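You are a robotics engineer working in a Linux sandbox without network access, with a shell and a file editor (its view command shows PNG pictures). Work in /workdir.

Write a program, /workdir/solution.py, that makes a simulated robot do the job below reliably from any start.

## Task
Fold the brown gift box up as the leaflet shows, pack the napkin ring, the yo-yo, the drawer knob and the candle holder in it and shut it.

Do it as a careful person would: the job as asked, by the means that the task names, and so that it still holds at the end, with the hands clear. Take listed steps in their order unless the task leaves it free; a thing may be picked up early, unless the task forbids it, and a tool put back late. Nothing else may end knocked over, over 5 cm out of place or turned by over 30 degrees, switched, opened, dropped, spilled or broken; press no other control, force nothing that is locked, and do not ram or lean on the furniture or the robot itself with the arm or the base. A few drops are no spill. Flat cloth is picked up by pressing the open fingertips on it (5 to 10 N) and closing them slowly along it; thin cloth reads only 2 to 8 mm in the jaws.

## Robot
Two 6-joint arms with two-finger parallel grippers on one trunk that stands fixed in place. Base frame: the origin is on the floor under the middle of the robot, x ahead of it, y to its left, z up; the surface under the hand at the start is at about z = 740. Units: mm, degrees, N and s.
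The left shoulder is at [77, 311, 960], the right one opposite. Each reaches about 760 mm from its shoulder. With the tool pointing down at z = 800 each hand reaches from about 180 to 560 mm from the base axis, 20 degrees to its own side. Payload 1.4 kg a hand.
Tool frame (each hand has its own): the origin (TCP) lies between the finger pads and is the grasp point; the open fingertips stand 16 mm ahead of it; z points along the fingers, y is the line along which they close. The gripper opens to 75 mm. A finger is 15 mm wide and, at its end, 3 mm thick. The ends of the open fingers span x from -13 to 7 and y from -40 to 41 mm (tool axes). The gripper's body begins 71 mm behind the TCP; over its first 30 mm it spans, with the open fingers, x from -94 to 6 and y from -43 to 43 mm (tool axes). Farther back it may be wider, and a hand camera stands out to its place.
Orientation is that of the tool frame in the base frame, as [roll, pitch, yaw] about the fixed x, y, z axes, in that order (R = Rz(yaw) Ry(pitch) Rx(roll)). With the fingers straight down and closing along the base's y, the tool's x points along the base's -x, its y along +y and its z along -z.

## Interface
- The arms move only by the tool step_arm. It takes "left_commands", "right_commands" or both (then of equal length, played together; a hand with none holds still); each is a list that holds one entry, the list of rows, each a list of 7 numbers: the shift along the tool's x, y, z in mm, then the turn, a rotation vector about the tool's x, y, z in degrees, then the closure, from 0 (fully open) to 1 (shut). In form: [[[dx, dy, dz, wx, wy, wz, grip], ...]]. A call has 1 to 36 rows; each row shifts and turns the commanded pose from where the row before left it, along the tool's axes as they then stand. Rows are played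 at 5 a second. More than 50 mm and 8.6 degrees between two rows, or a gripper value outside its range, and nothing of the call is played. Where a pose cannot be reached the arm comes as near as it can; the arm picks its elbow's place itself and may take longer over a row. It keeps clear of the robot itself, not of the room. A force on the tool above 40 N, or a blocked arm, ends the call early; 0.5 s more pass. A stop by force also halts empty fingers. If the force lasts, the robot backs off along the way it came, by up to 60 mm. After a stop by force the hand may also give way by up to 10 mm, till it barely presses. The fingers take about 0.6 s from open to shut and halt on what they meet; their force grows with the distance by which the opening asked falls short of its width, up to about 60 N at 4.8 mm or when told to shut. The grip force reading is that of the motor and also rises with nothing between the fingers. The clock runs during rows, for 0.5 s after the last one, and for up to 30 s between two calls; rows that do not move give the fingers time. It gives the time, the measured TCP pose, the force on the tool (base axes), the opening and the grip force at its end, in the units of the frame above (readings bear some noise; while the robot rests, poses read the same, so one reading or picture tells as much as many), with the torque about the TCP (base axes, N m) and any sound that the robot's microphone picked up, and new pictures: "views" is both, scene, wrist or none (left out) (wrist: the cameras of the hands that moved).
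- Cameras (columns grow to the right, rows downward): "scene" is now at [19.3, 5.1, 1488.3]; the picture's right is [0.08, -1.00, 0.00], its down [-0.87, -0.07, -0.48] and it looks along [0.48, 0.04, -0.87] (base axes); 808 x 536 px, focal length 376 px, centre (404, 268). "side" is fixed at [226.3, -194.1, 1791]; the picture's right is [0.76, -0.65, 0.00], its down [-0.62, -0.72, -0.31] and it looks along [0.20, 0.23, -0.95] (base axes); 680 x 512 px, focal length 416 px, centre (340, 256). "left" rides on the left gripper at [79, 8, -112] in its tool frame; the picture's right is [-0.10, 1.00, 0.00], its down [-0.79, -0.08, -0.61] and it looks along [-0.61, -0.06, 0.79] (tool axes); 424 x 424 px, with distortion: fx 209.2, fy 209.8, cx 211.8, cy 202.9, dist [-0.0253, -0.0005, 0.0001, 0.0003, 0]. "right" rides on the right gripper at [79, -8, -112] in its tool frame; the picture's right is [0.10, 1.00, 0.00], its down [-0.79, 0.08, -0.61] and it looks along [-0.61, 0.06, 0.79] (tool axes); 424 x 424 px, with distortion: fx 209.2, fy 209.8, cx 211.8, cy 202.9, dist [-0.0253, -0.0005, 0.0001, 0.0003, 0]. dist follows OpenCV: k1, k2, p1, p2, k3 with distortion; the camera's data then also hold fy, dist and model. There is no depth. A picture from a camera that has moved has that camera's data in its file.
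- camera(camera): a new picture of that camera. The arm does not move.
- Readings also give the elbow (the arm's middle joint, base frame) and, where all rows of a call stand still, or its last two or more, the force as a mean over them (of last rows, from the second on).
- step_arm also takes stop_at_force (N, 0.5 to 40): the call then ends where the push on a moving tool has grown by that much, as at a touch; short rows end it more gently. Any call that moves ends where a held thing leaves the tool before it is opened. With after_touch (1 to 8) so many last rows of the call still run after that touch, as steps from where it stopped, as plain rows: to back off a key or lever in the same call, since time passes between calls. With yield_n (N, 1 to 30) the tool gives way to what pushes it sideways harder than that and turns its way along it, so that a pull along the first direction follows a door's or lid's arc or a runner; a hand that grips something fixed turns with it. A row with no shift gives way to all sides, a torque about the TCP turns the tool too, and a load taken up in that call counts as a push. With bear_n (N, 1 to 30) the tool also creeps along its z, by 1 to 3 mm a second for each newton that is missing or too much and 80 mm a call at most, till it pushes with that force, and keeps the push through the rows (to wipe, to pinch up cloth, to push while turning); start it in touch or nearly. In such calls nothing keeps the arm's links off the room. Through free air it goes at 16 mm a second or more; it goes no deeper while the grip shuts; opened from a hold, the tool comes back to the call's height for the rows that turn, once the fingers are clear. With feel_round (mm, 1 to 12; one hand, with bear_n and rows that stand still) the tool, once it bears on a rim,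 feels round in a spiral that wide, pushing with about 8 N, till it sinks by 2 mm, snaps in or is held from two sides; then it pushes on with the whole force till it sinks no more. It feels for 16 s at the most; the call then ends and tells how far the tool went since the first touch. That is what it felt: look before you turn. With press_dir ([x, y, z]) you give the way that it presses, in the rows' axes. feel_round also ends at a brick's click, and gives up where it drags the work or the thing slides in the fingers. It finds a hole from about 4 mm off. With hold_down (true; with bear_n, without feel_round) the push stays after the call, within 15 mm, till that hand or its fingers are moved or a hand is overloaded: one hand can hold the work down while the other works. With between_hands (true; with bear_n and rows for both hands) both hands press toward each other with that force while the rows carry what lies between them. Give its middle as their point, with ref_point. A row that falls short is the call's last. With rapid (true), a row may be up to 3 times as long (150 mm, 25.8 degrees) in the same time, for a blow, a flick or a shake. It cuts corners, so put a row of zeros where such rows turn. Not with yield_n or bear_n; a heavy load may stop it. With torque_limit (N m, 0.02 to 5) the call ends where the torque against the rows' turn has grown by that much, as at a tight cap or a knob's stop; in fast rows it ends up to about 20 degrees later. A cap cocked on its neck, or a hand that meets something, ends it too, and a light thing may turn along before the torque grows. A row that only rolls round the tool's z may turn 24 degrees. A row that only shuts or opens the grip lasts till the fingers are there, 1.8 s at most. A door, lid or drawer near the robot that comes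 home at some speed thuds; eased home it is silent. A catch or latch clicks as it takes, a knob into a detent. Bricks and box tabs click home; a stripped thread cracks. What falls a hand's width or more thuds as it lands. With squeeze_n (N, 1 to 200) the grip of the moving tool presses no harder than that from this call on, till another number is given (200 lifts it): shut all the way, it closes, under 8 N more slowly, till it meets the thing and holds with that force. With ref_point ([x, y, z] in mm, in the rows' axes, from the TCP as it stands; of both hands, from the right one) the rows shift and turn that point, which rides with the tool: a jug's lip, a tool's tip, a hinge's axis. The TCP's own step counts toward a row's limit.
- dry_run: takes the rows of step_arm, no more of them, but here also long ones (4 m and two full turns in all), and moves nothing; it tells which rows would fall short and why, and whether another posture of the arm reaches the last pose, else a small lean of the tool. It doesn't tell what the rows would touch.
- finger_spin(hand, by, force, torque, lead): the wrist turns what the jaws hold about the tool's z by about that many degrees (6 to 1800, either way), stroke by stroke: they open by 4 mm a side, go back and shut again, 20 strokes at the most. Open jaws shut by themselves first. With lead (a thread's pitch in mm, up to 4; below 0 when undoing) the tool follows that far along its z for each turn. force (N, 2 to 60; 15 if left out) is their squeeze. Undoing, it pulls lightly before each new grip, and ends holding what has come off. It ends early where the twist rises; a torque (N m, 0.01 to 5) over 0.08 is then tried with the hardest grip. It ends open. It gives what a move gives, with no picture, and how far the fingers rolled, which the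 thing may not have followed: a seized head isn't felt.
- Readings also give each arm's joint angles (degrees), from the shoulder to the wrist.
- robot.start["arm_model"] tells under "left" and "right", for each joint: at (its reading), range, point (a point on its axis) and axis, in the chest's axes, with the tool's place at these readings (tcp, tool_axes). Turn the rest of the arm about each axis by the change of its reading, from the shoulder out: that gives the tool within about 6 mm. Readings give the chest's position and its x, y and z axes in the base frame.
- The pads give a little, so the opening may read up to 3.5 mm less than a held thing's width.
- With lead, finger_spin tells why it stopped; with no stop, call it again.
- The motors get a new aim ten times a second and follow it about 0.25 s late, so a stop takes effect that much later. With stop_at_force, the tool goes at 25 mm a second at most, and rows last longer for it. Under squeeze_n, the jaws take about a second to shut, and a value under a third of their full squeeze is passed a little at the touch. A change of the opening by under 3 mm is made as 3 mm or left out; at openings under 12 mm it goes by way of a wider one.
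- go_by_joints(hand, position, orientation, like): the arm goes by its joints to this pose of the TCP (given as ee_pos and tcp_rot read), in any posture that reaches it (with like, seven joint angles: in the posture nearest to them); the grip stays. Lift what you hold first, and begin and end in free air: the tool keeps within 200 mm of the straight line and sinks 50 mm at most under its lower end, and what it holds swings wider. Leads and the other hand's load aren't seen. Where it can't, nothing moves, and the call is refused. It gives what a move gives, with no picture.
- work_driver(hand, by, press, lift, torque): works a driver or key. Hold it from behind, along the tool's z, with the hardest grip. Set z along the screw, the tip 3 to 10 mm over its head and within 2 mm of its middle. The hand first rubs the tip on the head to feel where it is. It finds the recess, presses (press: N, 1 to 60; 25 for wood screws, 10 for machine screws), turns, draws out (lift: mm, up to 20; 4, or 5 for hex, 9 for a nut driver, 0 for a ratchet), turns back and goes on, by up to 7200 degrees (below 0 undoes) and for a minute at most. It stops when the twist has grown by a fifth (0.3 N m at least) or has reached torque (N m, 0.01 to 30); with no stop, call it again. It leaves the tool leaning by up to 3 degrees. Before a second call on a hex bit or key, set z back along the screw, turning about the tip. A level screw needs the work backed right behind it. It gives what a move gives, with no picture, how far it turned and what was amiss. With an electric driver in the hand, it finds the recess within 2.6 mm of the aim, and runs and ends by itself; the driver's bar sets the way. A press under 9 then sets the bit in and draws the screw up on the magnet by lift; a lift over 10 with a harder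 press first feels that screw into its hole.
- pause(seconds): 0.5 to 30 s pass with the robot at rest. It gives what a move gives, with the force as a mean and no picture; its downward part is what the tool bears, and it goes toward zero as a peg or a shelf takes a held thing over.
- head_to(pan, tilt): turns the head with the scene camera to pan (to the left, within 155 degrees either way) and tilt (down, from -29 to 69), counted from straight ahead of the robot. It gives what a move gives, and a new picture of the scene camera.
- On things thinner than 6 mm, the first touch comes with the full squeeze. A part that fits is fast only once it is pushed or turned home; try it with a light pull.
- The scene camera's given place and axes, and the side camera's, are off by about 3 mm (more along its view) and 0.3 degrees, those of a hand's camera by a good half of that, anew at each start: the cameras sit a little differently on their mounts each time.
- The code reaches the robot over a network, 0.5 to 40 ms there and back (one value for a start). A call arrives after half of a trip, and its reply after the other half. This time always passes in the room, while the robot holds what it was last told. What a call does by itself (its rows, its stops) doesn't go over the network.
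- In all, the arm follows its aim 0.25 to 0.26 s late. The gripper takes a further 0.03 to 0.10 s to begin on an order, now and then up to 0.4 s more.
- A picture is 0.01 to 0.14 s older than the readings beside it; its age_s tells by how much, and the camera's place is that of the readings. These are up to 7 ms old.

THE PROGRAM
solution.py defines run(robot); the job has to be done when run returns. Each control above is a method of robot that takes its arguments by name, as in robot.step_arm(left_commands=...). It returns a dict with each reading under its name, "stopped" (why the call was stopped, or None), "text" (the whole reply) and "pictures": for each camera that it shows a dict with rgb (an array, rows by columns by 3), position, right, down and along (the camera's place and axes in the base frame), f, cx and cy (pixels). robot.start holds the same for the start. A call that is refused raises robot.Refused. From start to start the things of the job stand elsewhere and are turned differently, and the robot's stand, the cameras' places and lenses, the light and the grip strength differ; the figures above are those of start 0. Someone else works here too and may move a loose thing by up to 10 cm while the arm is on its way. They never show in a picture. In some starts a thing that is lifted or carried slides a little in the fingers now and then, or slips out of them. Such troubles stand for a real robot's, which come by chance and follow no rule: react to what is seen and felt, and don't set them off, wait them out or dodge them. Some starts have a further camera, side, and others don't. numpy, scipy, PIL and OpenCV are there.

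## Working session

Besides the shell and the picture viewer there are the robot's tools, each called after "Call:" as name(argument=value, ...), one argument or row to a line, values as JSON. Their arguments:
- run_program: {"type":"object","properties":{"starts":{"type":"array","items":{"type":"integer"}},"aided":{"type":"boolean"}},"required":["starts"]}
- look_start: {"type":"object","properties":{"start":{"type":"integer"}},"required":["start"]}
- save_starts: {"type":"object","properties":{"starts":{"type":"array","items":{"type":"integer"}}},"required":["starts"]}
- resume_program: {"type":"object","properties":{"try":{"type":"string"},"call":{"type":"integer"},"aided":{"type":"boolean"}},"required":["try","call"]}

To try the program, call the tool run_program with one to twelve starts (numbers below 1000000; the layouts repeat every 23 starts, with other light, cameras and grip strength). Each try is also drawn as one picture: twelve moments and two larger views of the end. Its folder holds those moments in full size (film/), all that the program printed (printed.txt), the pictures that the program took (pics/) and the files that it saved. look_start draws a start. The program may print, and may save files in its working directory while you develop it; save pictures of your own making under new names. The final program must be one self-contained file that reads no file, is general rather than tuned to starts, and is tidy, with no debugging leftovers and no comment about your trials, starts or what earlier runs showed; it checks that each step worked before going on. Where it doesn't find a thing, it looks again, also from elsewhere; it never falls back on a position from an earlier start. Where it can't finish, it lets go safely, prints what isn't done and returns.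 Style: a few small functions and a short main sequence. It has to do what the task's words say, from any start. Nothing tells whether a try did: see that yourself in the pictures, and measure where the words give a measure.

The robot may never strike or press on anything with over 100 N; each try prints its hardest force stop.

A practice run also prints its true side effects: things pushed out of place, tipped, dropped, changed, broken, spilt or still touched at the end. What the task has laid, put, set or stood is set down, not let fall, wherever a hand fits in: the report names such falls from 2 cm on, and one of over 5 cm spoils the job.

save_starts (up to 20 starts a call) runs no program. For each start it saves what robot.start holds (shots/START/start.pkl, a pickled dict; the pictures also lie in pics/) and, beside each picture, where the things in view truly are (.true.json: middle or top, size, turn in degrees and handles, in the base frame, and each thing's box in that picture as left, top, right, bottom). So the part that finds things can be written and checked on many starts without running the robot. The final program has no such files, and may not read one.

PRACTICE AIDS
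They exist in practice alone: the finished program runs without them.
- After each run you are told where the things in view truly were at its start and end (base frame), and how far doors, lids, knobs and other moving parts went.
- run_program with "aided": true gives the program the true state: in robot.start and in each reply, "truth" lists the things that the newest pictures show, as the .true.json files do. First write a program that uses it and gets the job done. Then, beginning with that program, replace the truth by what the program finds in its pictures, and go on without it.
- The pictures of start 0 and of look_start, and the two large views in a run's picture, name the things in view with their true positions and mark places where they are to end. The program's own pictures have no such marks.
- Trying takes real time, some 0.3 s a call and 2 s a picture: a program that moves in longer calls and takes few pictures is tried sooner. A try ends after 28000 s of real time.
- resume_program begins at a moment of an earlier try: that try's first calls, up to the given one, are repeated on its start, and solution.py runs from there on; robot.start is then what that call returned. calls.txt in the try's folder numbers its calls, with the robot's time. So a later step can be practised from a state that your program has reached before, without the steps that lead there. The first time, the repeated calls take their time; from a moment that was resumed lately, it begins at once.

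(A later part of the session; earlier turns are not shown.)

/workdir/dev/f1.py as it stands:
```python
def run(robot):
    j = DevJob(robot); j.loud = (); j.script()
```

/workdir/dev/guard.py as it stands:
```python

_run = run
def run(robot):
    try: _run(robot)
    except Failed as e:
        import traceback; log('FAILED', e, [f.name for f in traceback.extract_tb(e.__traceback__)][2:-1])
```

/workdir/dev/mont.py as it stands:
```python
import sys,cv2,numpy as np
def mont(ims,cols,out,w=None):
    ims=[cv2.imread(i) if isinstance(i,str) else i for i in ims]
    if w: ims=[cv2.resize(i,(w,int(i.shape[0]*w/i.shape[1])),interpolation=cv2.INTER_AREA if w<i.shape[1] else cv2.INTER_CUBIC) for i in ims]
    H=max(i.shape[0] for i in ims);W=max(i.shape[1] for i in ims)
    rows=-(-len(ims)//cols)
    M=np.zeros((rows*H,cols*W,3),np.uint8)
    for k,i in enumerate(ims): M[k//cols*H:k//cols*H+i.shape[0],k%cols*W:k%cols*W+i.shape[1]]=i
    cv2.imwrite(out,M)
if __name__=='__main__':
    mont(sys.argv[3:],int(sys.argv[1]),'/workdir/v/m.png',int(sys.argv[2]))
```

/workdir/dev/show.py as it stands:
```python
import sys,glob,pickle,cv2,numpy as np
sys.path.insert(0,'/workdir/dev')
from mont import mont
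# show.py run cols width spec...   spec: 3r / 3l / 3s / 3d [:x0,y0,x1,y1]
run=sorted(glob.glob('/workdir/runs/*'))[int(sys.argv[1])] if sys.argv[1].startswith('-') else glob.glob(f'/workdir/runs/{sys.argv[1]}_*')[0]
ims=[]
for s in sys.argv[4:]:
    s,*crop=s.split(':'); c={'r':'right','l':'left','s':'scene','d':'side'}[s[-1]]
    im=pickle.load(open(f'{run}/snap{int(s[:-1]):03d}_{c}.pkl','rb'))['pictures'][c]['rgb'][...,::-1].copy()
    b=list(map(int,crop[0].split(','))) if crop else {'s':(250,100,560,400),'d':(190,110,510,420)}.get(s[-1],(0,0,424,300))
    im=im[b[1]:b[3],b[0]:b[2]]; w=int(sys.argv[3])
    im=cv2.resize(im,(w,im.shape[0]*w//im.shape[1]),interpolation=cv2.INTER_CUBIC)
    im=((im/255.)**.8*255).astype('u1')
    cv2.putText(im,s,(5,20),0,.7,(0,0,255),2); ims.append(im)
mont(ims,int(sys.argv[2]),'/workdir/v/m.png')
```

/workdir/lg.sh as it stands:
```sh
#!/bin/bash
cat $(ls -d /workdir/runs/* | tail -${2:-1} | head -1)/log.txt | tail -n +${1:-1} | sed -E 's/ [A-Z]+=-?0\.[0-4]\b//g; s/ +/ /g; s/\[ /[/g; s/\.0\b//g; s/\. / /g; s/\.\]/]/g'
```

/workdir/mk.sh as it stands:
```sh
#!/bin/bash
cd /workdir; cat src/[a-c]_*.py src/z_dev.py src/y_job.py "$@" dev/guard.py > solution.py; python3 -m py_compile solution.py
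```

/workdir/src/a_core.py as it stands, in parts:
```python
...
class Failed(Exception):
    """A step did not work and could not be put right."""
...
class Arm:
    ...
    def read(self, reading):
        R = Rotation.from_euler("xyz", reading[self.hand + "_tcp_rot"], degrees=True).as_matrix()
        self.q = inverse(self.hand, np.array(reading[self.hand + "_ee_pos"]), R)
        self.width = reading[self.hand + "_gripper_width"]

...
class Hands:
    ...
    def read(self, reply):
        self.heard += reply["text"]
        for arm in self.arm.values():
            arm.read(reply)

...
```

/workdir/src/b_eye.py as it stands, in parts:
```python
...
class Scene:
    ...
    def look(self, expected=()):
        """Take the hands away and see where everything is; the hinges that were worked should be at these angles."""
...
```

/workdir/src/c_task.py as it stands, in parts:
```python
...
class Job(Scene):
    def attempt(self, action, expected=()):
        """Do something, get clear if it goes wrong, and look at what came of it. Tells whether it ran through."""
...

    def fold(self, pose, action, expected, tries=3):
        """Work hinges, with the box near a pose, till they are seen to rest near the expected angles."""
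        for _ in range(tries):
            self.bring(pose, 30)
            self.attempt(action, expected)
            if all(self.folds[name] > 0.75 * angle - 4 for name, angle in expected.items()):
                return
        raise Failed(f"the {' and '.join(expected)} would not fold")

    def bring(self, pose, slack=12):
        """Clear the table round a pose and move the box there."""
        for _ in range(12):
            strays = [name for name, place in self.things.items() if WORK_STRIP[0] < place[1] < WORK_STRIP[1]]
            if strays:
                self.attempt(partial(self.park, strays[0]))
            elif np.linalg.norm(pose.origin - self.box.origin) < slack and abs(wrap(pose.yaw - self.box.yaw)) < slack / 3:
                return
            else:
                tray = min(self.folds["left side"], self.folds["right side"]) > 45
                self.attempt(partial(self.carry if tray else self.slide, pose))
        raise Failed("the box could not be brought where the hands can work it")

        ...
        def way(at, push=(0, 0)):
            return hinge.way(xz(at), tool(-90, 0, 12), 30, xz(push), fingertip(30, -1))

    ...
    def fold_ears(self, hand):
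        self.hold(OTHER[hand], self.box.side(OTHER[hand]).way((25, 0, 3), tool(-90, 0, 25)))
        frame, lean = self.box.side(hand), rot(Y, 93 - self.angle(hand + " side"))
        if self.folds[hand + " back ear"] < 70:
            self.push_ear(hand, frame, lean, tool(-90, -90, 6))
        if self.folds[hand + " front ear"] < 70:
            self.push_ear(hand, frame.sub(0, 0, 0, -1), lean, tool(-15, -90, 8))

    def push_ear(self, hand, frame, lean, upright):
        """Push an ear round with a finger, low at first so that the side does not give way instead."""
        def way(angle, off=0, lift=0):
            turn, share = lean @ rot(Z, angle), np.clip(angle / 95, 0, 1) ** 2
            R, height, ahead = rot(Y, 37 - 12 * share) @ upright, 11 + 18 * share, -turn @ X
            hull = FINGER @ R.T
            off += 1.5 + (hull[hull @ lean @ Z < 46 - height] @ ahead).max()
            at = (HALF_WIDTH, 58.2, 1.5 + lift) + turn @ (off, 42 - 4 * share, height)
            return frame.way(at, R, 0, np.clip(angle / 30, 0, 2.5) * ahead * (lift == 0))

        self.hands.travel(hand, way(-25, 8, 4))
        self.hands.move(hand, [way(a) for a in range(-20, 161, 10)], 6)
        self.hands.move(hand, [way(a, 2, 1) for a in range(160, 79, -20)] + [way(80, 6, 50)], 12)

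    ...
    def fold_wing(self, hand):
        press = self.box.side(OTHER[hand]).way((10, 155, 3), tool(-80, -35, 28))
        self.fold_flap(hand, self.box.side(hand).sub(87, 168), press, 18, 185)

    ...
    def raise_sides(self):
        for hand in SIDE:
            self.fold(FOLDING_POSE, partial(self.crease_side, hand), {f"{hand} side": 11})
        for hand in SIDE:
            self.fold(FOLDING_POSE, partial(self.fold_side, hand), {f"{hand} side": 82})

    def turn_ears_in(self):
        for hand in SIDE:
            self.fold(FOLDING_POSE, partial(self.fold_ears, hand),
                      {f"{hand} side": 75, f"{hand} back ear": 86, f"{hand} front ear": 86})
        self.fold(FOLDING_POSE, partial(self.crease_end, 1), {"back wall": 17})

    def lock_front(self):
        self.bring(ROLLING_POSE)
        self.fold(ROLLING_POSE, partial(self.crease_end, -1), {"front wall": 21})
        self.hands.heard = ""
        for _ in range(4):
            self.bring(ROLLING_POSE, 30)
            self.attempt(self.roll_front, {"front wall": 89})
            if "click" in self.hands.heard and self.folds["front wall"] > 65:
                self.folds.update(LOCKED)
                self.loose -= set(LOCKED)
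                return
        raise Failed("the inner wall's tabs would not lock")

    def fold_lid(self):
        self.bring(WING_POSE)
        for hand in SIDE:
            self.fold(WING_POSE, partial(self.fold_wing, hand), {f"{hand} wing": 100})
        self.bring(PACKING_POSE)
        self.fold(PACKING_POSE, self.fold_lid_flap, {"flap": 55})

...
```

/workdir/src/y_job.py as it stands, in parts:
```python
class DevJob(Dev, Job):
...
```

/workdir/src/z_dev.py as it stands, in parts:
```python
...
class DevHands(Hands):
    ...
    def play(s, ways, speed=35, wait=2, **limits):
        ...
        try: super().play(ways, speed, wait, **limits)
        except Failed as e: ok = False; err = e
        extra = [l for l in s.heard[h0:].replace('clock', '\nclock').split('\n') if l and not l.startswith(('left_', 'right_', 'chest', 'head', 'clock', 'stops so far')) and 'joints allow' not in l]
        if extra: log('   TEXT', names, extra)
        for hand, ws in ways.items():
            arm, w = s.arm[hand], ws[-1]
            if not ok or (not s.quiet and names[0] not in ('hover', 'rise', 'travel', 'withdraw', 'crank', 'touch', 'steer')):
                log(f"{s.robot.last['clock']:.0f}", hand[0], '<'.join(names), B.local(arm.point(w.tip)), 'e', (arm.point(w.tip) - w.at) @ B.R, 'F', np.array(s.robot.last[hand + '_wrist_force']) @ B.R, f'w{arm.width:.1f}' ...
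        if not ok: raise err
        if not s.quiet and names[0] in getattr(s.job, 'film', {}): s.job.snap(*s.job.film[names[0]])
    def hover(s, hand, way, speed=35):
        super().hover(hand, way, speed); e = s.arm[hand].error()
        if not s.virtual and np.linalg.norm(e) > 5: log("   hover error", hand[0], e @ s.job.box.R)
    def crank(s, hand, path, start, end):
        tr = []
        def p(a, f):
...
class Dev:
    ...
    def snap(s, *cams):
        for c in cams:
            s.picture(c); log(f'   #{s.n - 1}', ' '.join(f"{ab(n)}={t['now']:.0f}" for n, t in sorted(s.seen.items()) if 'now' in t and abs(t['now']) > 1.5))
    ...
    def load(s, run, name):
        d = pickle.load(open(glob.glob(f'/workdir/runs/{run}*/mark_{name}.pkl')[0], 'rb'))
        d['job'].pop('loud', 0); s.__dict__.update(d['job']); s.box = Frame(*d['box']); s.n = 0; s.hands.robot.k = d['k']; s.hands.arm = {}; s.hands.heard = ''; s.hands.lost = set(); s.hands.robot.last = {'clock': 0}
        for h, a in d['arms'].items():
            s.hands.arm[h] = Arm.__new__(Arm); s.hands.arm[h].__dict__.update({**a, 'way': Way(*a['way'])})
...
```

View /workdir/v/m.png

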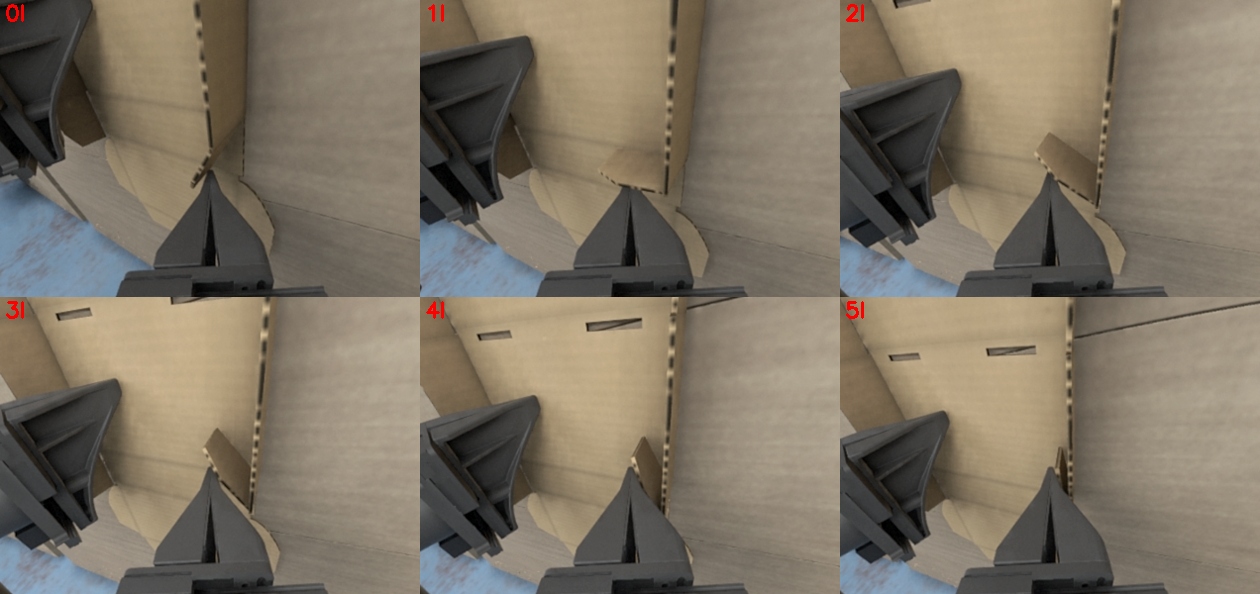

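```bash
cd /workdir && cat > dev/f2.py <<'EOF'
def run(robot):
    j = DevJob(robot); H = j.hands; j.load('102_start18', 'c228'); H.quiet = False
    move = H.move
    def split(hand, ways, *a, **k):
        if len(ways) != 6: return move(hand, ways, *a, **k)
        j.snap(hand)
        for part in (ways[:2], ways[2:3], ways[3:4], ways[4:5], ways[5:]):
            move(hand, part, *a, **k); j.snap(hand)
    H.move = split; j.folds['left front ear'] = 86
    j.fold_ears('left'); j.folds['left front ear'] = 0; j.look({'left side': 70, 'left back ear': 86})
EOF
./mk.sh dev/f2.py
```

```text
(no output)
```

Call:
resume_program(
  try="102_start18",
  call=228,
  aided=true,
)

```text
start 18: the program ran to its end; ended at 430 s after 24 calls; force stops 0; side effects: none; picture: runs/108_start18/film.png
truly, at the start (base frame, mm): brown gift box middle [424.0, -158.0, 741.0], turned -120.0 degrees; napkin ring middle [210.0, 73.0, 754.0], turned 123.0 degrees; brown gift box inside top [425.0, -159.0, 743.0], turned -120.0 degrees; yo-yo middle [400.0, 191.0, 754.0], turned 92.0 degrees; drawer knob middle [363.0, -372.0, 753.0], turned 76.0 degrees; candle holder middle [297.0, 33.0, 753.0], turned 59.0 degrees; brown gift box left front ear middle [405.0, -16.0, 741.0], turned to -0.0 degrees (shut 90.0, open 0.0); brown gift box right front ear middle [292.0, -214.0, 741.0], turned to -0.0 degrees (shut 90.0, open 0.0); brown gift box wall top middle [328.0, -103.0, 741.0], turned to -0.0 degrees (shut 90.0, open 0.0); brown gift box inner wall middle [306.0, -90.0, 741.0], turned to 0.0 degrees (shut 90.0, open 0.0); brown gift box front wall middle [350.0, -116.0, 741.0], turned to -0.0 degrees (shut 90.0, open 0.0); brown gift box right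 side middle [367.0, -257.0, 741.0], turned to 0.0 degrees (shut 90.0, open 0.0); brown gift box left side middle [480.0, -59.0, 741.0], turned to 0.0 degrees (shut 90.0, open 0.0); brown gift box right back ear middle [440.0, -298.0, 741.0], turned to 0.0 degrees (shut 90.0, open 0.0); brown gift box back wall middle [497.0, -200.0, 741.0], turned to -0.0 degrees (shut 90.0, open 0.0); brown gift box left back ear middle [553.0, -100.0, 741.0], turned to 0.0 degrees (shut 90.0, open 0.0)
truly, at the end (base frame, mm): brown gift box middle [379.0, -103.0, 741.0], turned -97.0 degrees; napkin ring middle [210.0, 73.0, 754.0], turned 123.0 degrees; brown gift box inside top [381.0, -103.0, 743.0], turned -97.0 degrees; yo-yo middle [426.0, 279.0, 754.0], turned 92.0 degrees; drawer knob middle [433.0, -446.0, 753.0], turned 77.0 degrees; candle holder middle [345.0, 280.0, 753.0], turned 58.0 degrees; brown gift box right side middle [367.0, -198.0, 764.0], turned to 79.0 degrees (shut 90.0, open 0.0); brown gift box right front ear middle [281.0, -187.0, 764.0], turned to -0.8 degrees (shut 90.0, open 0.0); brown gift box right back ear middle [450.0, -209.0, 763.0], turned to -0.7 degrees (shut 90.0, open 0.0); box leaflet middle [637.0, 353.0, 873.0], turned -75.0 degrees; brown gift box right lid wing middle [531.0, -227.0, 742.0], turned to 1.3 degrees (shut 90.0, open 0.0); brown gift box front wall middle [296.0, -92.0, 742.0], turned to 0.1 degrees (shut 90.0, open 0.0); brown gift box wall top middle [270.0, -89.0, 742.0], turned to -0.0 degrees (shut 90.0, open 0.0); brown gift box inner wall middle [245.0, -85.0, 742.0], turned to -0.0 degrees (shut 90.0, open 0.0); brown gift box back wall middle [463.0, -114.0, 741.0], turned to 0.0 degrees (shut 90.0, open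 0.0); brown gift box lid middle [541.0, -124.0, 742.0], turned to 0.0 degrees (shut 90.0, open 0.0)
truly, parts that move: brown gift box left front ear turns from 90 (shut) to 0 (open) degrees: -0 at the start, -2.5 to -0 on the way, -2.5 at the end; brown gift box right front ear turns from 90 (shut) to 0 (open) degrees: -0 at the start, -0.8 to -0 on the way, -0.8 at the end; brown gift box wall top turns from 90 (shut) to 0 (open) degrees: -0 at the start, -0 to -0 on the way, -0 at the end; brown gift box inner wall turns from 90 (shut) to 0 (open) degrees: 0 at the start, 0 to 0 on the way, -0 at the end; brown gift box front wall turns from 90 (shut) to 0 (open) degrees: -0 at the start, -0 to 0.1 on the way, 0.1 at the end; brown gift box right side turns from 90 (shut) to 0 (open) degrees: 0 at the start, 0 to 79 on the way, 79 at the end; brown gift box left side turns from 90 (shut) to 0 (open) degrees: 0 at the start, 0 to 81.6 on the way, 77.2 at the end; brown gift box right back ear turns from 90 (shut) to 0 (open) degrees: 0 at the start, -0.8 to 0 on the way, -0.7 at the end
```

```bash
cd /workdir && ./lg.sh 9 | sed -E 's/ (IW|RS|RFE|WT|FW|LFE)=[0-9]+//g'; python3 dev/show.py -1 3 420 0l 1l 2l 3l 4l 5l
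```

```text
413 l split<push_ear [-81 18 27] e [-8 -9 -8] F [2 3 1] w0 
 #0 LBE=168 LFE=-2 LS=76
414 l split<push_ear [-58 42 43] e [4 3 5] F [-2 -5 2] w0 
 #1 LBE=119 LFE=-2 LS=75
416 l split<push_ear [-54 56 44] e [4 3 5] F [-2 -5 1] w0 
 #2 LBE=98 LS=75
417 l split<push_ear [-54 67 43] e [4 3 4] F [-2 -5 1] w0 
 #3 LBE=85 LS=76
418 l split<push_ear [-59 77 36] e [1 1 3] F [-2 -5 1] w0 
 #4 LBE=54 LS=77
420 l split<push_ear [-63 79 78] e [-2 -1 -4] F [0 -1 -2] w0 
 #5 LBE=70 LS=77
424 l split<withdraw [-505 -140 178] e [0 -2 -2] F [1 1 -2] w0 
428 r split<rise [24 2 77] e [-1 2 2] F [1 -0 -2] w0 
430 r split<withdraw [329 -26 179] e [2 0 -1] F [0 -0 -1] w0 
 #6 [379 -99 262] (0.9 0.2 -0.7) LS=77 LBE=66 [DK Y CH]
```

View /workdir/v/m.png

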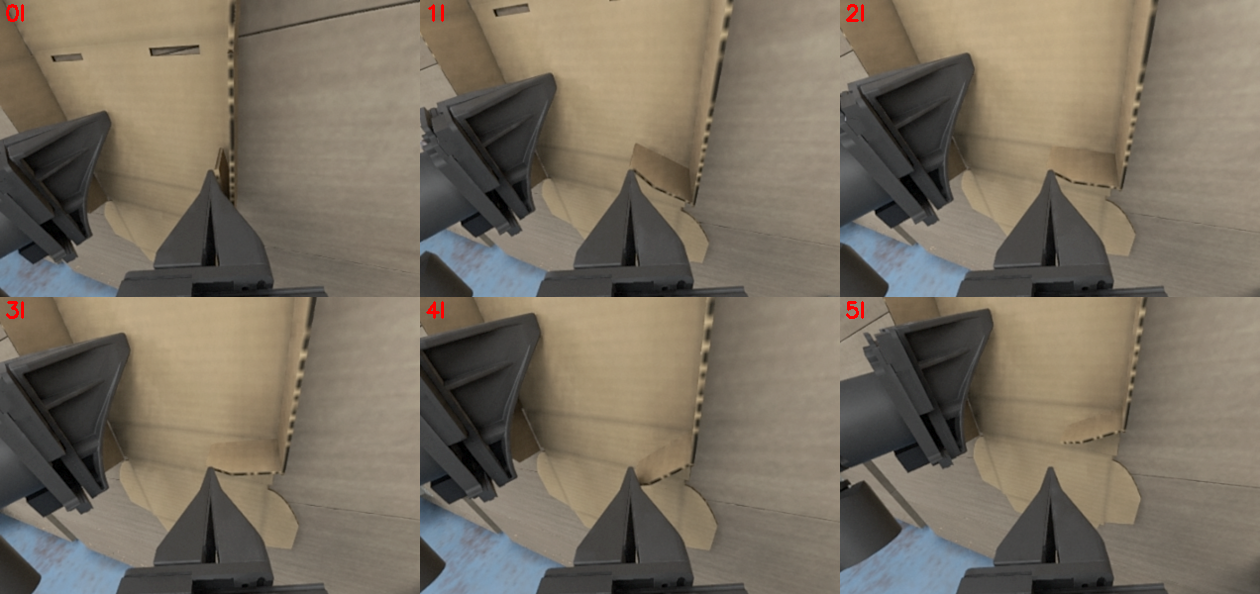

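```bash
cd /workdir && python3 - <<'EOF'
p='src/c_task.py'; s=open(p).read()
s=s.replace("[way(a, 2, 1) for a in range(160, 79, -20)] + [way(80, 6, 50)]","[way(a, 2, 1) for a in range(160, 105, -18)] + [way(106, 4, 50)]")
old=s[s.index("    def fold(self"):s.index("    def bring(self")]
new='''    def fold(self, pose, action, expected):
        """Work hinges, with the box near a pose, till they are seen to rest near the expected angles."""
        for _ in range(4):
            self.bring(pose, 30)
            self.attempt(action, expected)
            if all(self.folds[name] > angle - 9 for name, angle in expected.items()):
                return
        if any(self.folds[name] < 0.7 * angle for name, angle in expected.items()):
            raise Failed(f"the {' and '.join(expected)} would not fold")

'''
s=s.replace(old,new)
s=s.replace('" back ear"] < 70','" back ear"] < 78').replace('" front ear"] < 70','" front ear"] < 78')
s=s.replace('{f"{hand} side": 11}','{f"{hand} side": 14}').replace('{f"{hand} side": 82}','{f"{hand} side": 78}')
s=s.replace('{f"{hand} side": 75, f"{hand} back ear": 86, f"{hand} front ear": 86}','{f"{hand} side": 64, f"{hand} back ear": 87, f"{hand} front ear": 87}')
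s=s.replace('{"back wall": 17}','{"back wall": 19}').replace('{"front wall": 21}','{"front wall": 22}').replace('{f"{hand} wing": 100}','{f"{hand} wing": 96}').replace('{"flap": 55}','{"flap": 54}')
open(p,'w').write(s)
EOF
grep -n "self.fold(" -A1 src/c_task.py | cut -c1-170; grep -h -o -E "(LW|RW| F|BW|FW|LS|RS)=[0-9]+(/[0-9]+)?" runs/09[56]*/log.txt runs/102*/log.txt | sort | uniq -c | awk '{printf "%s×%s ", $2, $1}'
```

```text
450:            self.fold(FOLDING_POSE, partial(self.crease_side, hand), {f"{hand} side": 14})
451-        for hand in SIDE:
452:            self.fold(FOLDING_POSE, partial(self.fold_side, hand), {f"{hand} side": 78})
453-
--
456:            self.fold(FOLDING_POSE, partial(self.fold_ears, hand),
457-                      {f"{hand} side": 64, f"{hand} back ear": 87, f"{hand} front ear": 87})
458:        self.fold(FOLDING_POSE, partial(self.crease_end, 1), {"back wall": 19})
459-
--
462:        self.fold(ROLLING_POSE, partial(self.crease_end, -1), {"front wall": 22})
463-        self.hands.heard = ""
--
476:            self.fold(WING_POSE, partial(self.fold_wing, hand), {f"{hand} wing": 96})
477-        self.bring(PACKING_POSE)
478:        self.fold(PACKING_POSE, self.fold_lid_flap, {"flap": 54})
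479-
F=34/43×1 F=47/52×1 F=56/57×1 F=57/53×1 F=58/54×1 F=58/87×1 F=58/88×1 F=60/89×1 F=62/60×1 F=63/59×1 F=64/88×1 F=65/59×1 F=65/87×1 F=66/63×2 F=67/89×1 F=69/89×1 F=69/90×1 BW=17/19×1 BW=18/16×1 BW=18/19×1 BW=19/19×4 BW=20/19×3 BW=22/19×1 BW=88/87×6 BW=89/87×1 BW=91/87×1 FW=21/22×4 FW=22/22×1 FW=22/23×3 FW=23/23×3 FW=88/89×3 FW=89/89×7 FW=90/89×1 LS=11×3 LS=13×1 LS=14×4 LS=15×2 LS=67×1 LS=68×2 LS=7×1 LS=70×2 LS=71×2 LS=72×2 LS=73×2 LS=80×3 LS=81×4 LS=83×4 LW=49×1 LW=60×1 LW=65×1 LW=66×1 LW=8×1 LW=90×7 LW=91×2 LW=93×1 RS=13/11×3 RS=15/11×3 RS=15/12×3 RS=16/11×2 RS=65/64×1 RS=65/66×1 RS=66/66×1 RS=67/65×1 RS=67/66×2 RS=69/67×1 RS=70/67×1 RS=70/68×3 RS=78/78×1 RS=78/79×1 RS=79/79×1 RS=79/80×1 RS=80/79×1 RS=80/80×1 RS=81/80×1 RS=81/81×2 RS=82/81×2 RW=100/98×1 RW=100/99×1 RW=101/100×1 RW=101/99×2 RW=102/100×1 RW=102/99×1 RW=103/100×2 RW=59/60×1 RW=64/63×2 
```

```bash
cd /workdir && cat > dev/f2.py <<'EOF'
def run(robot):
    j = DevJob(robot); H = j.hands; j.load('102_start18', 'c359'); H.quiet = False
    j.film = {'fold_flap': ('left',), 'crank': ('left',), 'touch': ('left',)}
    j.fold_wing('left'); j.look({'left wing': 96})
EOF
./mk.sh dev/f2.py
```

```text
(no output)
```

Call:
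resume_program(
  try="102_start18",
  call=359,
  aided=true,
)

```text
start 18: the program ran to its end; ended at 760 s after 58 calls; force stops 0; side effects: none; picture: runs/109_start18/film.png
truly, at the start (base frame, mm): brown gift box middle [424.0, -158.0, 741.0], turned -120.0 degrees; napkin ring middle [210.0, 73.0, 754.0], turned 123.0 degrees; brown gift box inside top [425.0, -159.0, 743.0], turned -120.0 degrees; yo-yo middle [400.0, 191.0, 754.0], turned 92.0 degrees; drawer knob middle [363.0, -372.0, 753.0], turned 76.0 degrees; candle holder middle [297.0, 33.0, 753.0], turned 59.0 degrees; brown gift box left front ear middle [405.0, -16.0, 741.0], turned to -0.0 degrees (shut 90.0, open 0.0); brown gift box right front ear middle [292.0, -214.0, 741.0], turned to -0.0 degrees (shut 90.0, open 0.0); brown gift box wall top middle [328.0, -103.0, 741.0], turned to -0.0 degrees (shut 90.0, open 0.0); brown gift box inner wall middle [306.0, -90.0, 741.0], turned to 0.0 degrees (shut 90.0, open 0.0); brown gift box front wall middle [350.0, -116.0, 741.0], turned to -0.0 degrees (shut 90.0, open 0.0); brown gift box right side middle [367.0, -257.0, 741.0], turned to 0.0 degrees (shut 90.0, open 0.0); brown gift box left side middle [480.0, -59.0, 741.0], turned to 0.0 degrees (shut 90.0, open 0.0); brown gift box right back ear middle [440.0, -298.0, 741.0], turned to 0.0 degrees (shut 90.0, open 0.0); brown gift box back wall middle [497.0, -200.0, 741.0], turned to -0.0 degrees (shut 90.0, open 0.0); brown gift box left back ear middle [553.0, -100.0, 741.0], turned to 0.0 degrees (shut 90.0, open 0.0)
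truly, at the end (base frame, mm): brown gift box middle [312.0, -71.0, 741.0], turned -87.0 degrees; napkin ring middle [210.0, 73.0, 754.0], turned 123.0 degrees; brown gift box inside top [314.0, -71.0, 743.0], turned -87.0 degrees; yo-yo middle [426.0, 279.0, 754.0], turned 92.0 degrees; drawer knob middle [433.0, -446.0, 753.0], turned 77.0 degrees; candle holder middle [345.0, 280.0, 753.0], turned 58.0 degrees; brown gift box right side middle [317.0, -165.0, 764.0], turned to 84.1 degrees (shut 90.0, open 0.0); brown gift box right front ear middle [254.0, -139.0, 767.0], turned to 84.6 degrees (shut 90.0, open 0.0); brown gift box right back ear middle [374.0, -137.0, 766.0], turned to 89.3 degrees (shut 90.0, open 0.0); box leaflet middle [637.0, 353.0, 873.0], turned -75.0 degrees; brown gift box right lid wing middle [479.0, -167.0, 770.0], turned to 1.4 degrees (shut 90.0, open 0.0); brown gift box inner wall middle [246.0, -74.0, 789.0], turned to 60.5 degrees (shut 90.0, open 0.0); brown gift box wall top middle [224.0, -75.0, 780.0], turned to 53.3 degrees (shut 90.0, open 0.0); brown gift box front wall middle [237.0, -74.0, 759.0], turned to 51.5 degrees (shut 90.0, open 0.0); brown gift box back wall middle [396.0, -67.0, 748.0], turned to 15.7 degrees (shut 90.0, open 0.0); brown gift box left side middle [308.0, 23.0, 764.0], turned to 83.8 degrees (shut 90.0, open 0.0)
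truly, parts that move: brown gift box left front ear turns from 90 (shut) to 0 (open) degrees: -0 at the start, -2.5 to 163.6 on the way, 89.6 at the end; brown gift box right front ear turns from 90 (shut) to 0 (open) degrees: -0 at the start, -0.8 to 162.1 on the way, 84.6 at the end; brown gift box wall top turns from 90 (shut) to 0 (open) degrees: -0 at the start, -0.7 to 96 on the way, 53.3 at the end; brown gift box inner wall turns from 90 (shut) to 0 (open) degrees: 0 at the start, -0.5 to 106.5 on the way, 60.5 at the end; brown gift box front wall turns from 90 (shut) to 0 (open) degrees: -0 at the start, -0 to 90.5 on the way, 51.5 at the end; brown gift box right side turns from 90 (shut) to 0 (open) degrees: 0 at the start, 0 to 91.7 on the way, 84.1 at the end; brown gift box left side turns from 90 (shut) to 0 (open) degrees: 0 at the start, 0 to 89.8 on the way, 83.8 at the end; brown gift box right back ear turns from 90 (shut) to 0 (open) degrees: 0 at the start, -0.8 to 167.5 on the way, 89.3 at the end
```

```bash
cd /workdir && ./lg.sh | sed -E 's/ (IW|RS|RFE|WT|FW|LFE|LS|LBE|RBE)=[0-9]+//g' | tr '\n' ' '; python3 dev/show.py -1 4 380 $(seq -f '%gl:80,40,340,260' 0 7)
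```

```text
710 l fold_flap<fold_wing [-112 167 4] e [1 -1 -2] F [-1 -3 2] w0   #0 BW=15 718 r fold_flap<fold_wing [13 146 3] e [3 -9 0] F [1 -3 9] w0   #1 BW=15 LW=13  #2 BW=15 LW=13  height r -4.8  #3 BW=15 LW=26  #4 BW=15 LW=27  #5 BW=15 LW=30  #6 BW=15 LW=38  #7 BW=15 LW=48  #8 BW=15 LW=60  #9 BW=15 LW=71  #10 BW=15 LW=80  #11 BW=15 LW=86  #12 BW=15 LW=88  #13 BW=15 LW=92  #14 BW=15 LW=103  #15 BW=15 LW=112  #16 BW=15 LW=128  #17 BW=15 LW=137  #18 BW=15 LW=150  #19 BW=15 LW=163  #20 BW=15 LW=167  #21 BW=15 LW=167  #22 BW=15 LW=167  crank 27-6:3 28-3:4 29-2:5 31-2:6 38-1:6 49-1:6 62-0:5 79+0:4 91+1:4 101+2:4 107-7:4 109-8:5 119+3:5 129+9:5 147+4:4 159-1:3 171-1:3 182-0:3 185-0:3 185-1:3 747 l sweep<fold_flap [-125 167 50] e [-1 -1 -5] F [2 2 -2] w0   #23 [298 -67 274] (-13.8 -0.6 1)/52/53/60 BW=27/16 LW=82 [DK Y CH] 
```

View /workdir/v/m.png

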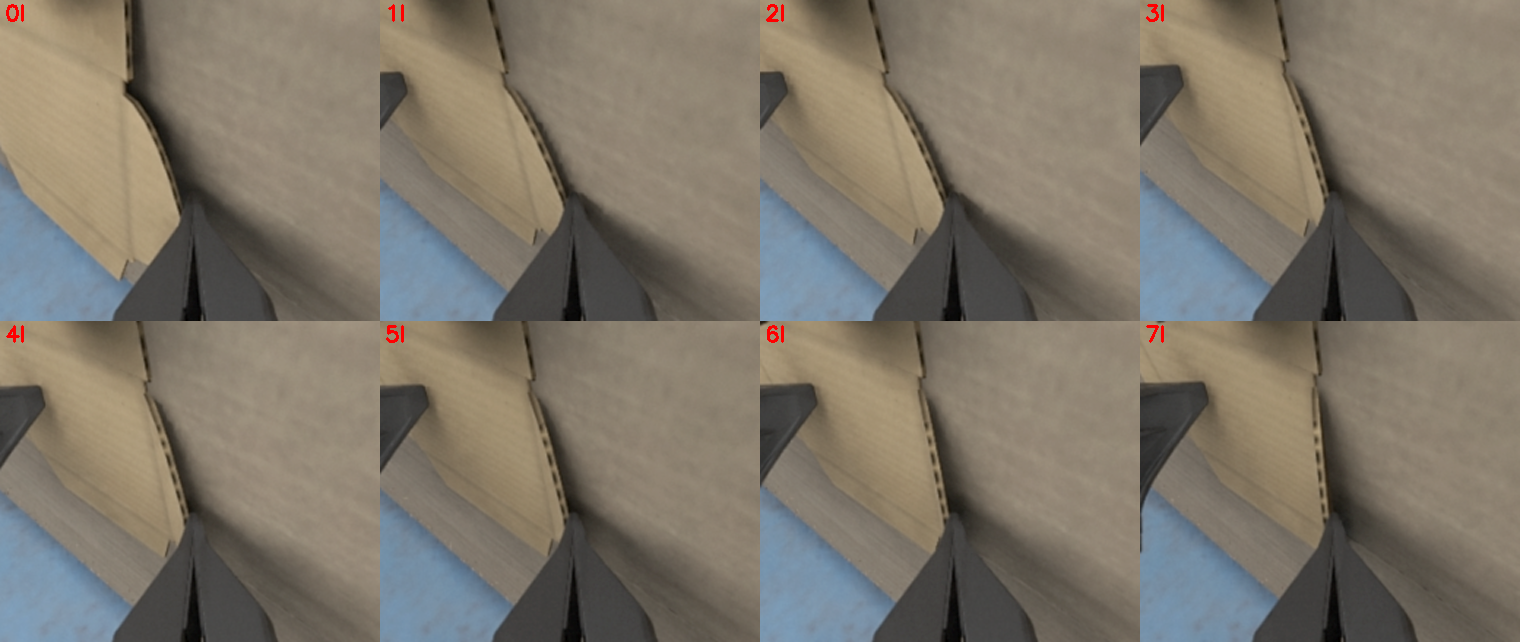

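```bash
cd /workdir && python3 - <<'EOF'
p='src/z_dev.py'; s=open(p).read()
s=s.replace("""        if not ok: raise err
""","""        if not ok: raise err
        if names[0] in ('hover', 'withdraw', 'calibrate', 'rise') and wait >= 2:
            for hand in ways:
                a = s.arm[hand]
                if not a.way.push.any():
                    with open('free.txt', 'a') as f: print(int(hand == 'left'), ['hover', 'withdraw', 'calibrate', 'rise'].index(names[0]), *np.round(np.r_[a.q, a.aim, a.sense, a.goal], 3).tolist(), file=f)
""")
open(p,'w').write(s)
EOF
./mk.sh dev/f1.py
```

```text
(no output)
```

Call:
run_program(
  starts=[18,20,21,22],
  aided=true,
)

```text
start 18: the program ran to its end; ended at 1189 s after 646 calls; force stops 0; side effects: none; picture: runs/110_start18/film.png
truly, at the start (base frame, mm): brown gift box middle [424.0, -158.0, 741.0], turned -120.0 degrees; napkin ring middle [210.0, 73.0, 754.0], turned 123.0 degrees; brown gift box inside top [425.0, -159.0, 743.0], turned -120.0 degrees; yo-yo middle [400.0, 191.0, 754.0], turned 92.0 degrees; drawer knob middle [363.0, -372.0, 753.0], turned 76.0 degrees; candle holder middle [297.0, 33.0, 753.0], turned 59.0 degrees; brown gift box left front ear middle [405.0, -16.0, 741.0], turned to -0.0 degrees (shut 90.0, open 0.0); brown gift box right front ear middle [292.0, -214.0, 741.0], turned to -0.0 degrees (shut 90.0, open 0.0); brown gift box wall top middle [328.0, -103.0, 741.0], turned to -0.0 degrees (shut 90.0, open 0.0); brown gift box inner wall middle [306.0, -90.0, 741.0], turned to 0.0 degrees (shut 90.0, open 0.0); brown gift box front wall middle [350.0, -116.0, 741.0], turned to -0.0 degrees (shut 90.0, open 0.0); brown gift box right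 side middle [367.0, -257.0, 741.0], turned to 0.0 degrees (shut 90.0, open 0.0); brown gift box left side middle [480.0, -59.0, 741.0], turned to 0.0 degrees (shut 90.0, open 0.0); brown gift box right back ear middle [440.0, -298.0, 741.0], turned to 0.0 degrees (shut 90.0, open 0.0); brown gift box back wall middle [497.0, -200.0, 741.0], turned to -0.0 degrees (shut 90.0, open 0.0); brown gift box left back ear middle [553.0, -100.0, 741.0], turned to 0.0 degrees (shut 90.0, open 0.0)
truly, at the end (base frame, mm): brown gift box middle [351.0, -3.0, 741.0], turned 179.0 degrees; napkin ring middle [343.0, 11.0, 757.0], turned 130.0 degrees; brown gift box inside top [350.0, -5.0, 743.0], turned 179.0 degrees; drawer knob middle [397.0, 13.0, 756.0], turned 15.0 degrees; candle holder middle [379.0, -32.0, 756.0], turned -1.0 degrees; box leaflet middle [637.0, 353.0, 873.0], turned -75.0 degrees; brown gift box wall top middle [352.0, 56.0, 787.0], turned to 81.7 degrees (shut 90.0, open 0.0); brown gift box right front ear middle [288.0, 57.0, 765.0], turned to 89.6 degrees (shut 90.0, open 0.0); brown gift box front wall middle [352.0, 59.0, 764.0], turned to 89.4 degrees (shut 90.0, open 0.0); brown gift box inner wall middle [352.0, 52.0, 765.0], turned to 97.2 degrees (shut 90.0, open 0.0); brown gift box lid flap middle [352.0, 47.0, 771.0], turned to 87.9 degrees (shut 90.0, open 0.0); brown gift box back wall middle [349.0, -66.0, 764.0], turned to 87.1 degrees (shut 90.0, open 0.0); brown gift box left front ear middle [415.0, 54.0, 765.0], turned to 89.6 degrees (shut 90.0, open 0.0); brown gift box left back ear middle [416.0, -63.0, 764.0], turned to 89.4 degrees (shut 90.0, open 0.0); brown gift box lid middle [350.0, -10.0, 788.0], turned to 91.3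 degrees (shut 90.0, open 0.0); brown gift box right side middle [259.0, -1.0, 764.0], turned to 88.9 degrees (shut 90.0, open 0.0)
truly, parts that move: brown gift box left front ear turns from 90 (shut) to 0 (open) degrees: -0 at the start, -11.5 to 164.8 on the way, 89.6 at the end; brown gift box right front ear turns from 90 (shut) to 0 (open) degrees: -0 at the start, -10.1 to 163.1 on the way, 89.6 at the end; brown gift box wall top turns from 90 (shut) to 0 (open) degrees: -0 at the start, -0 to 81.8 on the way, 81.7 at the end; brown gift box inner wall turns from 90 (shut) to 0 (open) degrees: 0 at the start, 0 to 109.8 on the way, 97.2 at the end; brown gift box front wall turns from 90 (shut) to 0 (open) degrees: -0 at the start, -0 to 90.5 on the way, 89.4 at the end; brown gift box right side turns from 90 (shut) to 0 (open) degrees: 0 at the start, -0.1 to 139.3 on the way, 88.9 at the end; brown gift box left side turns from 90 (shut) to 0 (open) degrees: 0 at the start, -0.1 to 140.1 on the way, 88.7 at the end; brown gift box right back ear turns from 90 (shut) to 0 (open) degrees: 0 at the start, -10.1 to 169.6 on the way, 89.3 at the end
Trouble: an arm was stopped
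Trouble: a thing is no longer where it was

start 20: the program ran to its end; ended at 1121 s after 591 calls; force stops 0; side effects: none; picture: runs/110_start20/film.png
truly, at the start (base frame, mm): brown gift box middle [410.0, 46.0, 741.0], turned -82.0 degrees; napkin ring middle [365.0, 392.0, 754.0], turned -90.0 degrees; brown gift box inside top [412.0, 46.0, 743.0], turned -82.0 degrees; yo-yo middle [322.0, 256.0, 754.0], turned -3.0 degrees; drawer knob middle [495.0, -138.0, 753.0], turned 19.0 degrees; candle holder middle [278.0, -195.0, 753.0], turned -155.0 degrees; brown gift box left front ear middle [309.0, 147.0, 741.0], turned to -0.0 degrees (shut 90.0, open 0.0); brown gift box left side middle [395.0, 159.0, 741.0], turned to 0.0 degrees (shut 90.0, open 0.0); brown gift box inner wall middle [276.0, 28.0, 741.0], turned to 0.0 degrees (shut 90.0, open 0.0); brown gift box right front ear middle [339.0, -79.0, 741.0], turned to -0.0 degrees (shut 90.0, open 0.0); brown gift box wall top middle [301.0, 31.0, 741.0], turned to -0.0 degrees (shut 90.0, open 0.0); brown gift box front wall middle [326.0, 35.0, 741.0], turned to -0.0 degrees (shut 90.0, open 0.0); brown gift box left back ear middle [478.0, 170.0, 741.0], turned to 0.0 degrees (shut 90.0, open 0.0); brown gift box right side middle [425.0, -67.0, 741.0], turned to 0.0 degrees (shut 90.0, open 0.0); brown gift box back wall middle [493.0, 57.0, 741.0], turned to -0.0 degrees (shut 90.0, open 0.0); brown gift box left lid wing middle [561.0, 171.0, 741.0], turned to 0.0 degrees (shut 90.0, open 0.0)
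truly, at the end (base frame, mm): brown gift box middle [338.0, -4.0, 741.0], turned -179.0 degrees; napkin ring middle [327.0, 11.0, 757.0], turned -144.0 degrees; yo-yo middle [288.0, -31.0, 757.0], turned 43.0 degrees; drawer knob middle [381.0, 14.0, 756.0], turned -42.0 degrees; candle holder middle [361.0, -32.0, 756.0], turned 134.0 degrees; brown gift box back wall middle [339.0, -67.0, 764.0], turned to 87.0 degrees (shut 90.0, open 0.0); brown gift box wall top middle [337.0, 54.0, 787.0], turned to 82.7 degrees (shut 90.0, open 0.0); box leaflet middle [693.0, 416.0, 873.0], turned -85.0 degrees; brown gift box front wall middle [337.0, 58.0, 764.0], turned to 89.4 degrees (shut 90.0, open 0.0); brown gift box right front ear middle [274.0, 54.0, 765.0], turned to 89.6 degrees (shut 90.0, open 0.0); brown gift box left back ear middle [405.0, -62.0, 764.0], turned to 89.3 degrees (shut 90.0, open 0.0); brown gift box inner wall middle [337.0, 51.0, 765.0], turned to 96.3 degrees (shut 90.0, open 0.0); brown gift box lid flap middle [337.0, 46.0, 773.0], turned to 88.4 degrees (shut 90.0, open 0.0); brown gift box left front ear middle [401.0, 55.0, 765.0], turned to 89.6 degrees (shut 90.0, open 0.0); brown gift box lid middle [338.0, -11.0, 789.0], turned to 90.7 degrees (shut 90.0, open 0.0); brown gift box right lid wing middle [253.0, -9.0, 772.0], turned to 97.2 degrees (shut 90.0, open 0.0)
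truly, parts that move: brown gift box left front ear turns from 90 (shut) to 0 (open) degrees: -0 at the start, -16.9 to 162.2 on the way, 89.6 at the end; brown gift box left side turns from 90 (shut) to 0 (open) degrees: 0 at the start, -0.1 to 142.5 on the way, 88.9 at the end; brown gift box inner wall turns from 90 (shut) to 0 (open) degrees: 0 at the start, 0 to 108.7 on the way, 96.3 at the end; brown gift box right front ear turns from 90 (shut) to 0 (open) degrees: -0 at the start, -15 to 162.4 on the way, 89.6 at the end; brown gift box wall top turns from 90 (shut) to 0 (open) degrees: -0 at the start, -0 to 82.7 on the way, 82.7 at the end; brown gift box front wall turns from 90 (shut) to 0 (open) degrees: -0 at the start, -0 to 90.5 on the way, 89.4 at the end; brown gift box left back ear turns from 90 (shut) to 0 (open) degrees: 0 at the start, -16.8 to 168 on the way, 89.3 at the end; brown gift box right side turns from 90 (shut) to 0 (open) degrees: 0 at the start, -0.1 to 141.7 on the way, 88.9 at the end
Trouble: a thing is no longer where it was

start 21: the program ran to its end; ended at 209 s after 108 calls; force stops 0; side effects: none; picture: runs/110_start21/film.png
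truly, at the start (base frame, mm): brown gift box middle [390.0, -171.0, 741.0], turned -105.0 degrees; napkin ring middle [578.0, 11.0, 754.0], turned 1.0 degrees; brown gift box inside top [391.0, -172.0, 743.0], turned -105.0 degrees; yo-yo middle [322.0, 119.0, 754.0], turned -9.0 degrees; drawer knob middle [320.0, -382.0, 753.0], turned -176.0 degrees; candle holder middle [575.0, -422.0, 753.0], turned -13.0 degrees; brown gift box right front ear middle [276.0, -259.0, 741.0], turned to -0.0 degrees (shut 90.0, open 0.0); brown gift box left front ear middle [336.0, -39.0, 741.0], turned to -0.0 degrees (shut 90.0, open 0.0); brown gift box right side middle [360.0, -282.0, 741.0], turned to 0.0 degrees (shut 90.0, open 0.0); brown gift box inner wall middle [259.0, -136.0, 741.0], turned to -0.0 degrees (shut 90.0, open 0.0); brown gift box wall top middle [284.0, -142.0, 741.0], turned to -0.0 degrees (shut 90.0, open 0.0); brown gift box front wall middle [308.0, -149.0, 741.0], turned to -0.0 degrees (shut 90.0, open 0.0); brown gift box left side middle [420.0, -61.0, 741.0], turned to 0.0 degrees (shut 90.0, open 0.0); brown gift box right back ear middle [441.0, -303.0, 741.0], turned to 0.0 degrees (shut 90.0, open 0.0); brown gift box back wall middle [471.0, -193.0, 741.0], turned to -0.0 degrees (shut 90.0, open 0.0); brown gift box left back ear middle [500.0, -83.0, 741.0], turned to 0.0 degrees (shut 90.0, open 0.0)
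truly, at the end (base frame, mm): brown gift box middle [390.0, -171.0, 741.0], turned -105.0 degrees; napkin ring middle [578.0, 11.0, 754.0], turned 1.0 degrees; brown gift box inside top [391.0, -172.0, 743.0], turned -105.0 degrees; yo-yo middle [322.0, 119.0, 754.0], turned -9.0 degrees; drawer knob middle [320.0, -382.0, 753.0], turned -176.0 degrees; candle holder middle [575.0, -422.0, 753.0], turned -13.0 degrees; brown gift box right side middle [360.0, -282.0, 741.0], turned to 0.0 degrees (shut 90.0, open 0.0); brown gift box right front ear middle [276.0, -259.0, 741.0], turned to -0.0 degrees (shut 90.0, open 0.0); brown gift box right back ear middle [441.0, -303.0, 741.0], turned to 0.0 degrees (shut 90.0, open 0.0); brown gift box right lid wing middle [523.0, -315.0, 741.0], turned to 0.0 degrees (shut 90.0, open 0.0); brown gift box front wall middle [308.0, -149.0, 741.0], turned to -0.0 degrees (shut 90.0, open 0.0); brown gift box back wall middle [471.0, -193.0, 741.0], turned to -0.0 degrees (shut 90.0, open 0.0); brown gift box wall top middle [284.0, -142.0, 741.0], turned to -0.0 degrees (shut 90.0, open 0.0); brown gift box inner wall middle [259.0, -136.0, 741.0], turned to -0.0 degrees (shut 90.0, open 0.0); brown gift box lid middle [547.0, -214.0, 741.0], turned to -0.0 degrees (shut 90.0, open 0.0); brown gift box lid flap middle [619.0, -234.0, 741.0], turned to 0.0 degrees (shut 90.0, open 0.0)
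truly, parts that move: brown gift box right front ear turns from 90 (shut) to 0 (open) degrees: -0 at the start, -0 to -0 on the way, -0 at the end; brown gift box left front ear turns from 90 (shut) to 0 (open) degrees: -0 at the start, -0 to -0 on the way, -0 at the end; brown gift box right side turns from 90 (shut) to 0 (open) degrees: 0 at the start, 0 to 0 on the way, 0 at the end; brown gift box inner wall turns from 90 (shut) to 0 (open) degrees: -0 at the start, -0 to -0 on the way, -0 at the end; brown gift box wall top turns from 90 (shut) to 0 (open) degrees: -0 at the start, -0 to -0 on the way, -0 at the end; brown gift box front wall turns from 90 (shut) to 0 (open) degrees: -0 at the start, -0 to -0 on the way, -0 at the end; brown gift box left side turns from 90 (shut) to 0 (open) degrees: 0 at the start, 0 to 0 on the way, 0 at the end; brown gift box right back ear turns from 90 (shut) to 0 (open) degrees: 0 at the start, 0 to 0 on the way, 0 at the end
Trouble: a thing is no longer where it was
Trouble: a thing is no longer where it was
Trouble: a thing is no longer where it was
Trouble: a thing is no longer where it was
Trouble: a thing is no longer where it was
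Trouble: a thing is no longer where it was
Trouble: a thing is no longer where it was
Trouble: a thing is no longer where it was
Trouble: a thing is no longer where it was
Trouble: a thing is no longer where it was
Trouble: a thing is no longer where it was
Trouble: a thing is no longer where it was

start 22: the program ran to its end; ended at 1141 s after 613 calls; force stops 0; side effects: none; picture: runs/110_start22/film.png
truly, at the start (base frame, mm): brown gift box middle [462.0, -42.0, 741.0], turned -94.0 degrees; napkin ring middle [504.0, 182.0, 754.0], turned 20.0 degrees; brown gift box inside top [464.0, -42.0, 743.0], turned -94.0 degrees; yo-yo middle [315.0, 172.0, 754.0], turned 176.0 degrees; drawer knob middle [332.0, -376.0, 753.0], turned 78.0 degrees; candle holder middle [510.0, -264.0, 753.0], turned 33.0 degrees; brown gift box inner wall middle [327.0, -32.0, 741.0], turned to 0.0 degrees (shut 90.0, open 0.0); brown gift box left front ear middle [384.0, 78.0, 741.0], turned to -0.0 degrees (shut 90.0, open 0.0); brown gift box wall top middle [352.0, -34.0, 741.0], turned to -0.0 degrees (shut 90.0, open 0.0); brown gift box front wall middle [378.0, -36.0, 741.0], turned to -0.0 degrees (shut 90.0, open 0.0); brown gift box right front ear middle [367.0, -149.0, 741.0], turned to -0.0 degrees (shut 90.0, open 0.0); brown gift box left side middle [471.0, 72.0, 741.0], turned to 0.0 degrees (shut 90.0, open 0.0); brown gift box right side middle [454.0, -156.0, 741.0], turned to 0.0 degrees (shut 90.0, open 0.0); brown gift box left back ear middle [554.0, 65.0, 741.0], turned to 0.0 degrees (shut 90.0, open 0.0); brown gift box right back ear middle [537.0, -162.0, 741.0], turned to 0.0 degrees (shut 90.0, open 0.0); brown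 gift box back wall middle [546.0, -49.0, 741.0], turned to -0.0 degrees (shut 90.0, open 0.0)
truly, at the end (base frame, mm): brown gift box middle [335.0, -4.0, 741.0], turned -180.0 degrees; napkin ring middle [324.0, 11.0, 757.0], turned -31.0 degrees; brown gift box inside top [335.0, -6.0, 743.0], turned -180.0 degrees; yo-yo middle [290.0, -28.0, 757.0], turned -138.0 degrees; drawer knob middle [379.0, 10.0, 756.0], turned 17.0 degrees; candle holder middle [358.0, -35.0, 756.0], turned -22.0 degrees; brown gift box back wall middle [336.0, -67.0, 764.0], turned to 86.9 degrees (shut 90.0, open 0.0); brown gift box wall top middle [335.0, 54.0, 787.0], turned to 86.6 degrees (shut 90.0, open 0.0); brown gift box right back ear middle [269.0, -63.0, 764.0], turned to 89.3 degrees (shut 90.0, open 0.0); brown gift box front wall middle [335.0, 58.0, 764.0], turned to 89.3 degrees (shut 90.0, open 0.0); brown gift box right front ear middle [271.0, 54.0, 765.0], turned to 89.6 degrees (shut 90.0, open 0.0); brown gift box lid flap middle [335.0, 46.0, 776.0], turned to 89.5 degrees (shut 90.0, open 0.0); brown gift box inner wall middle [335.0, 51.0, 765.0], turned to 92.4 degrees (shut 90.0, open 0.0); brown gift box left back ear middle [402.0, -62.0, 764.0], turned to 89.3 degrees (shut 90.0, open 0.0); brown gift box left front ear middle [398.0, 55.0, 764.0], turned to 89.6 degrees (shut 90.0, open 0.0); brown gift box lid middle [335.0, -12.0, 790.0], turned to 89.2 degrees (shut 90.0, open 0.0)
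truly, parts that move: brown gift box inner wall turns from 90 (shut) to 0 (open) degrees: 0 at the start, -0.3 to 108.4 on the way, 92.4 at the end; brown gift box left front ear turns from 90 (shut) to 0 (open) degrees: -0 at the start, -15.4 to 164.8 on the way, 89.6 at the end; brown gift box wall top turns from 90 (shut) to 0 (open) degrees: -0 at the start, -0.5 to 89.9 on the way, 86.6 at the end; brown gift box front wall turns from 90 (shut) to 0 (open) degrees: -0 at the start, -0 to 90.5 on the way, 89.3 at the end; brown gift box right front ear turns from 90 (shut) to 0 (open) degrees: -0 at the start, -11.1 to 160 on the way, 89.6 at the end; brown gift box left side turns from 90 (shut) to 0 (open) degrees: 0 at the start, -0.1 to 141.9 on the way, 89.2 at the end; brown gift box right side turns from 90 (shut) to 0 (open) degrees: 0 at the start, -0.1 to 139.8 on the way, 89 at the end; brown gift box left back ear turns from 90 (shut) to 0 (open) degrees: 0 at the start, -15.3 to 168.1 on the way, 89.3 at the end
```

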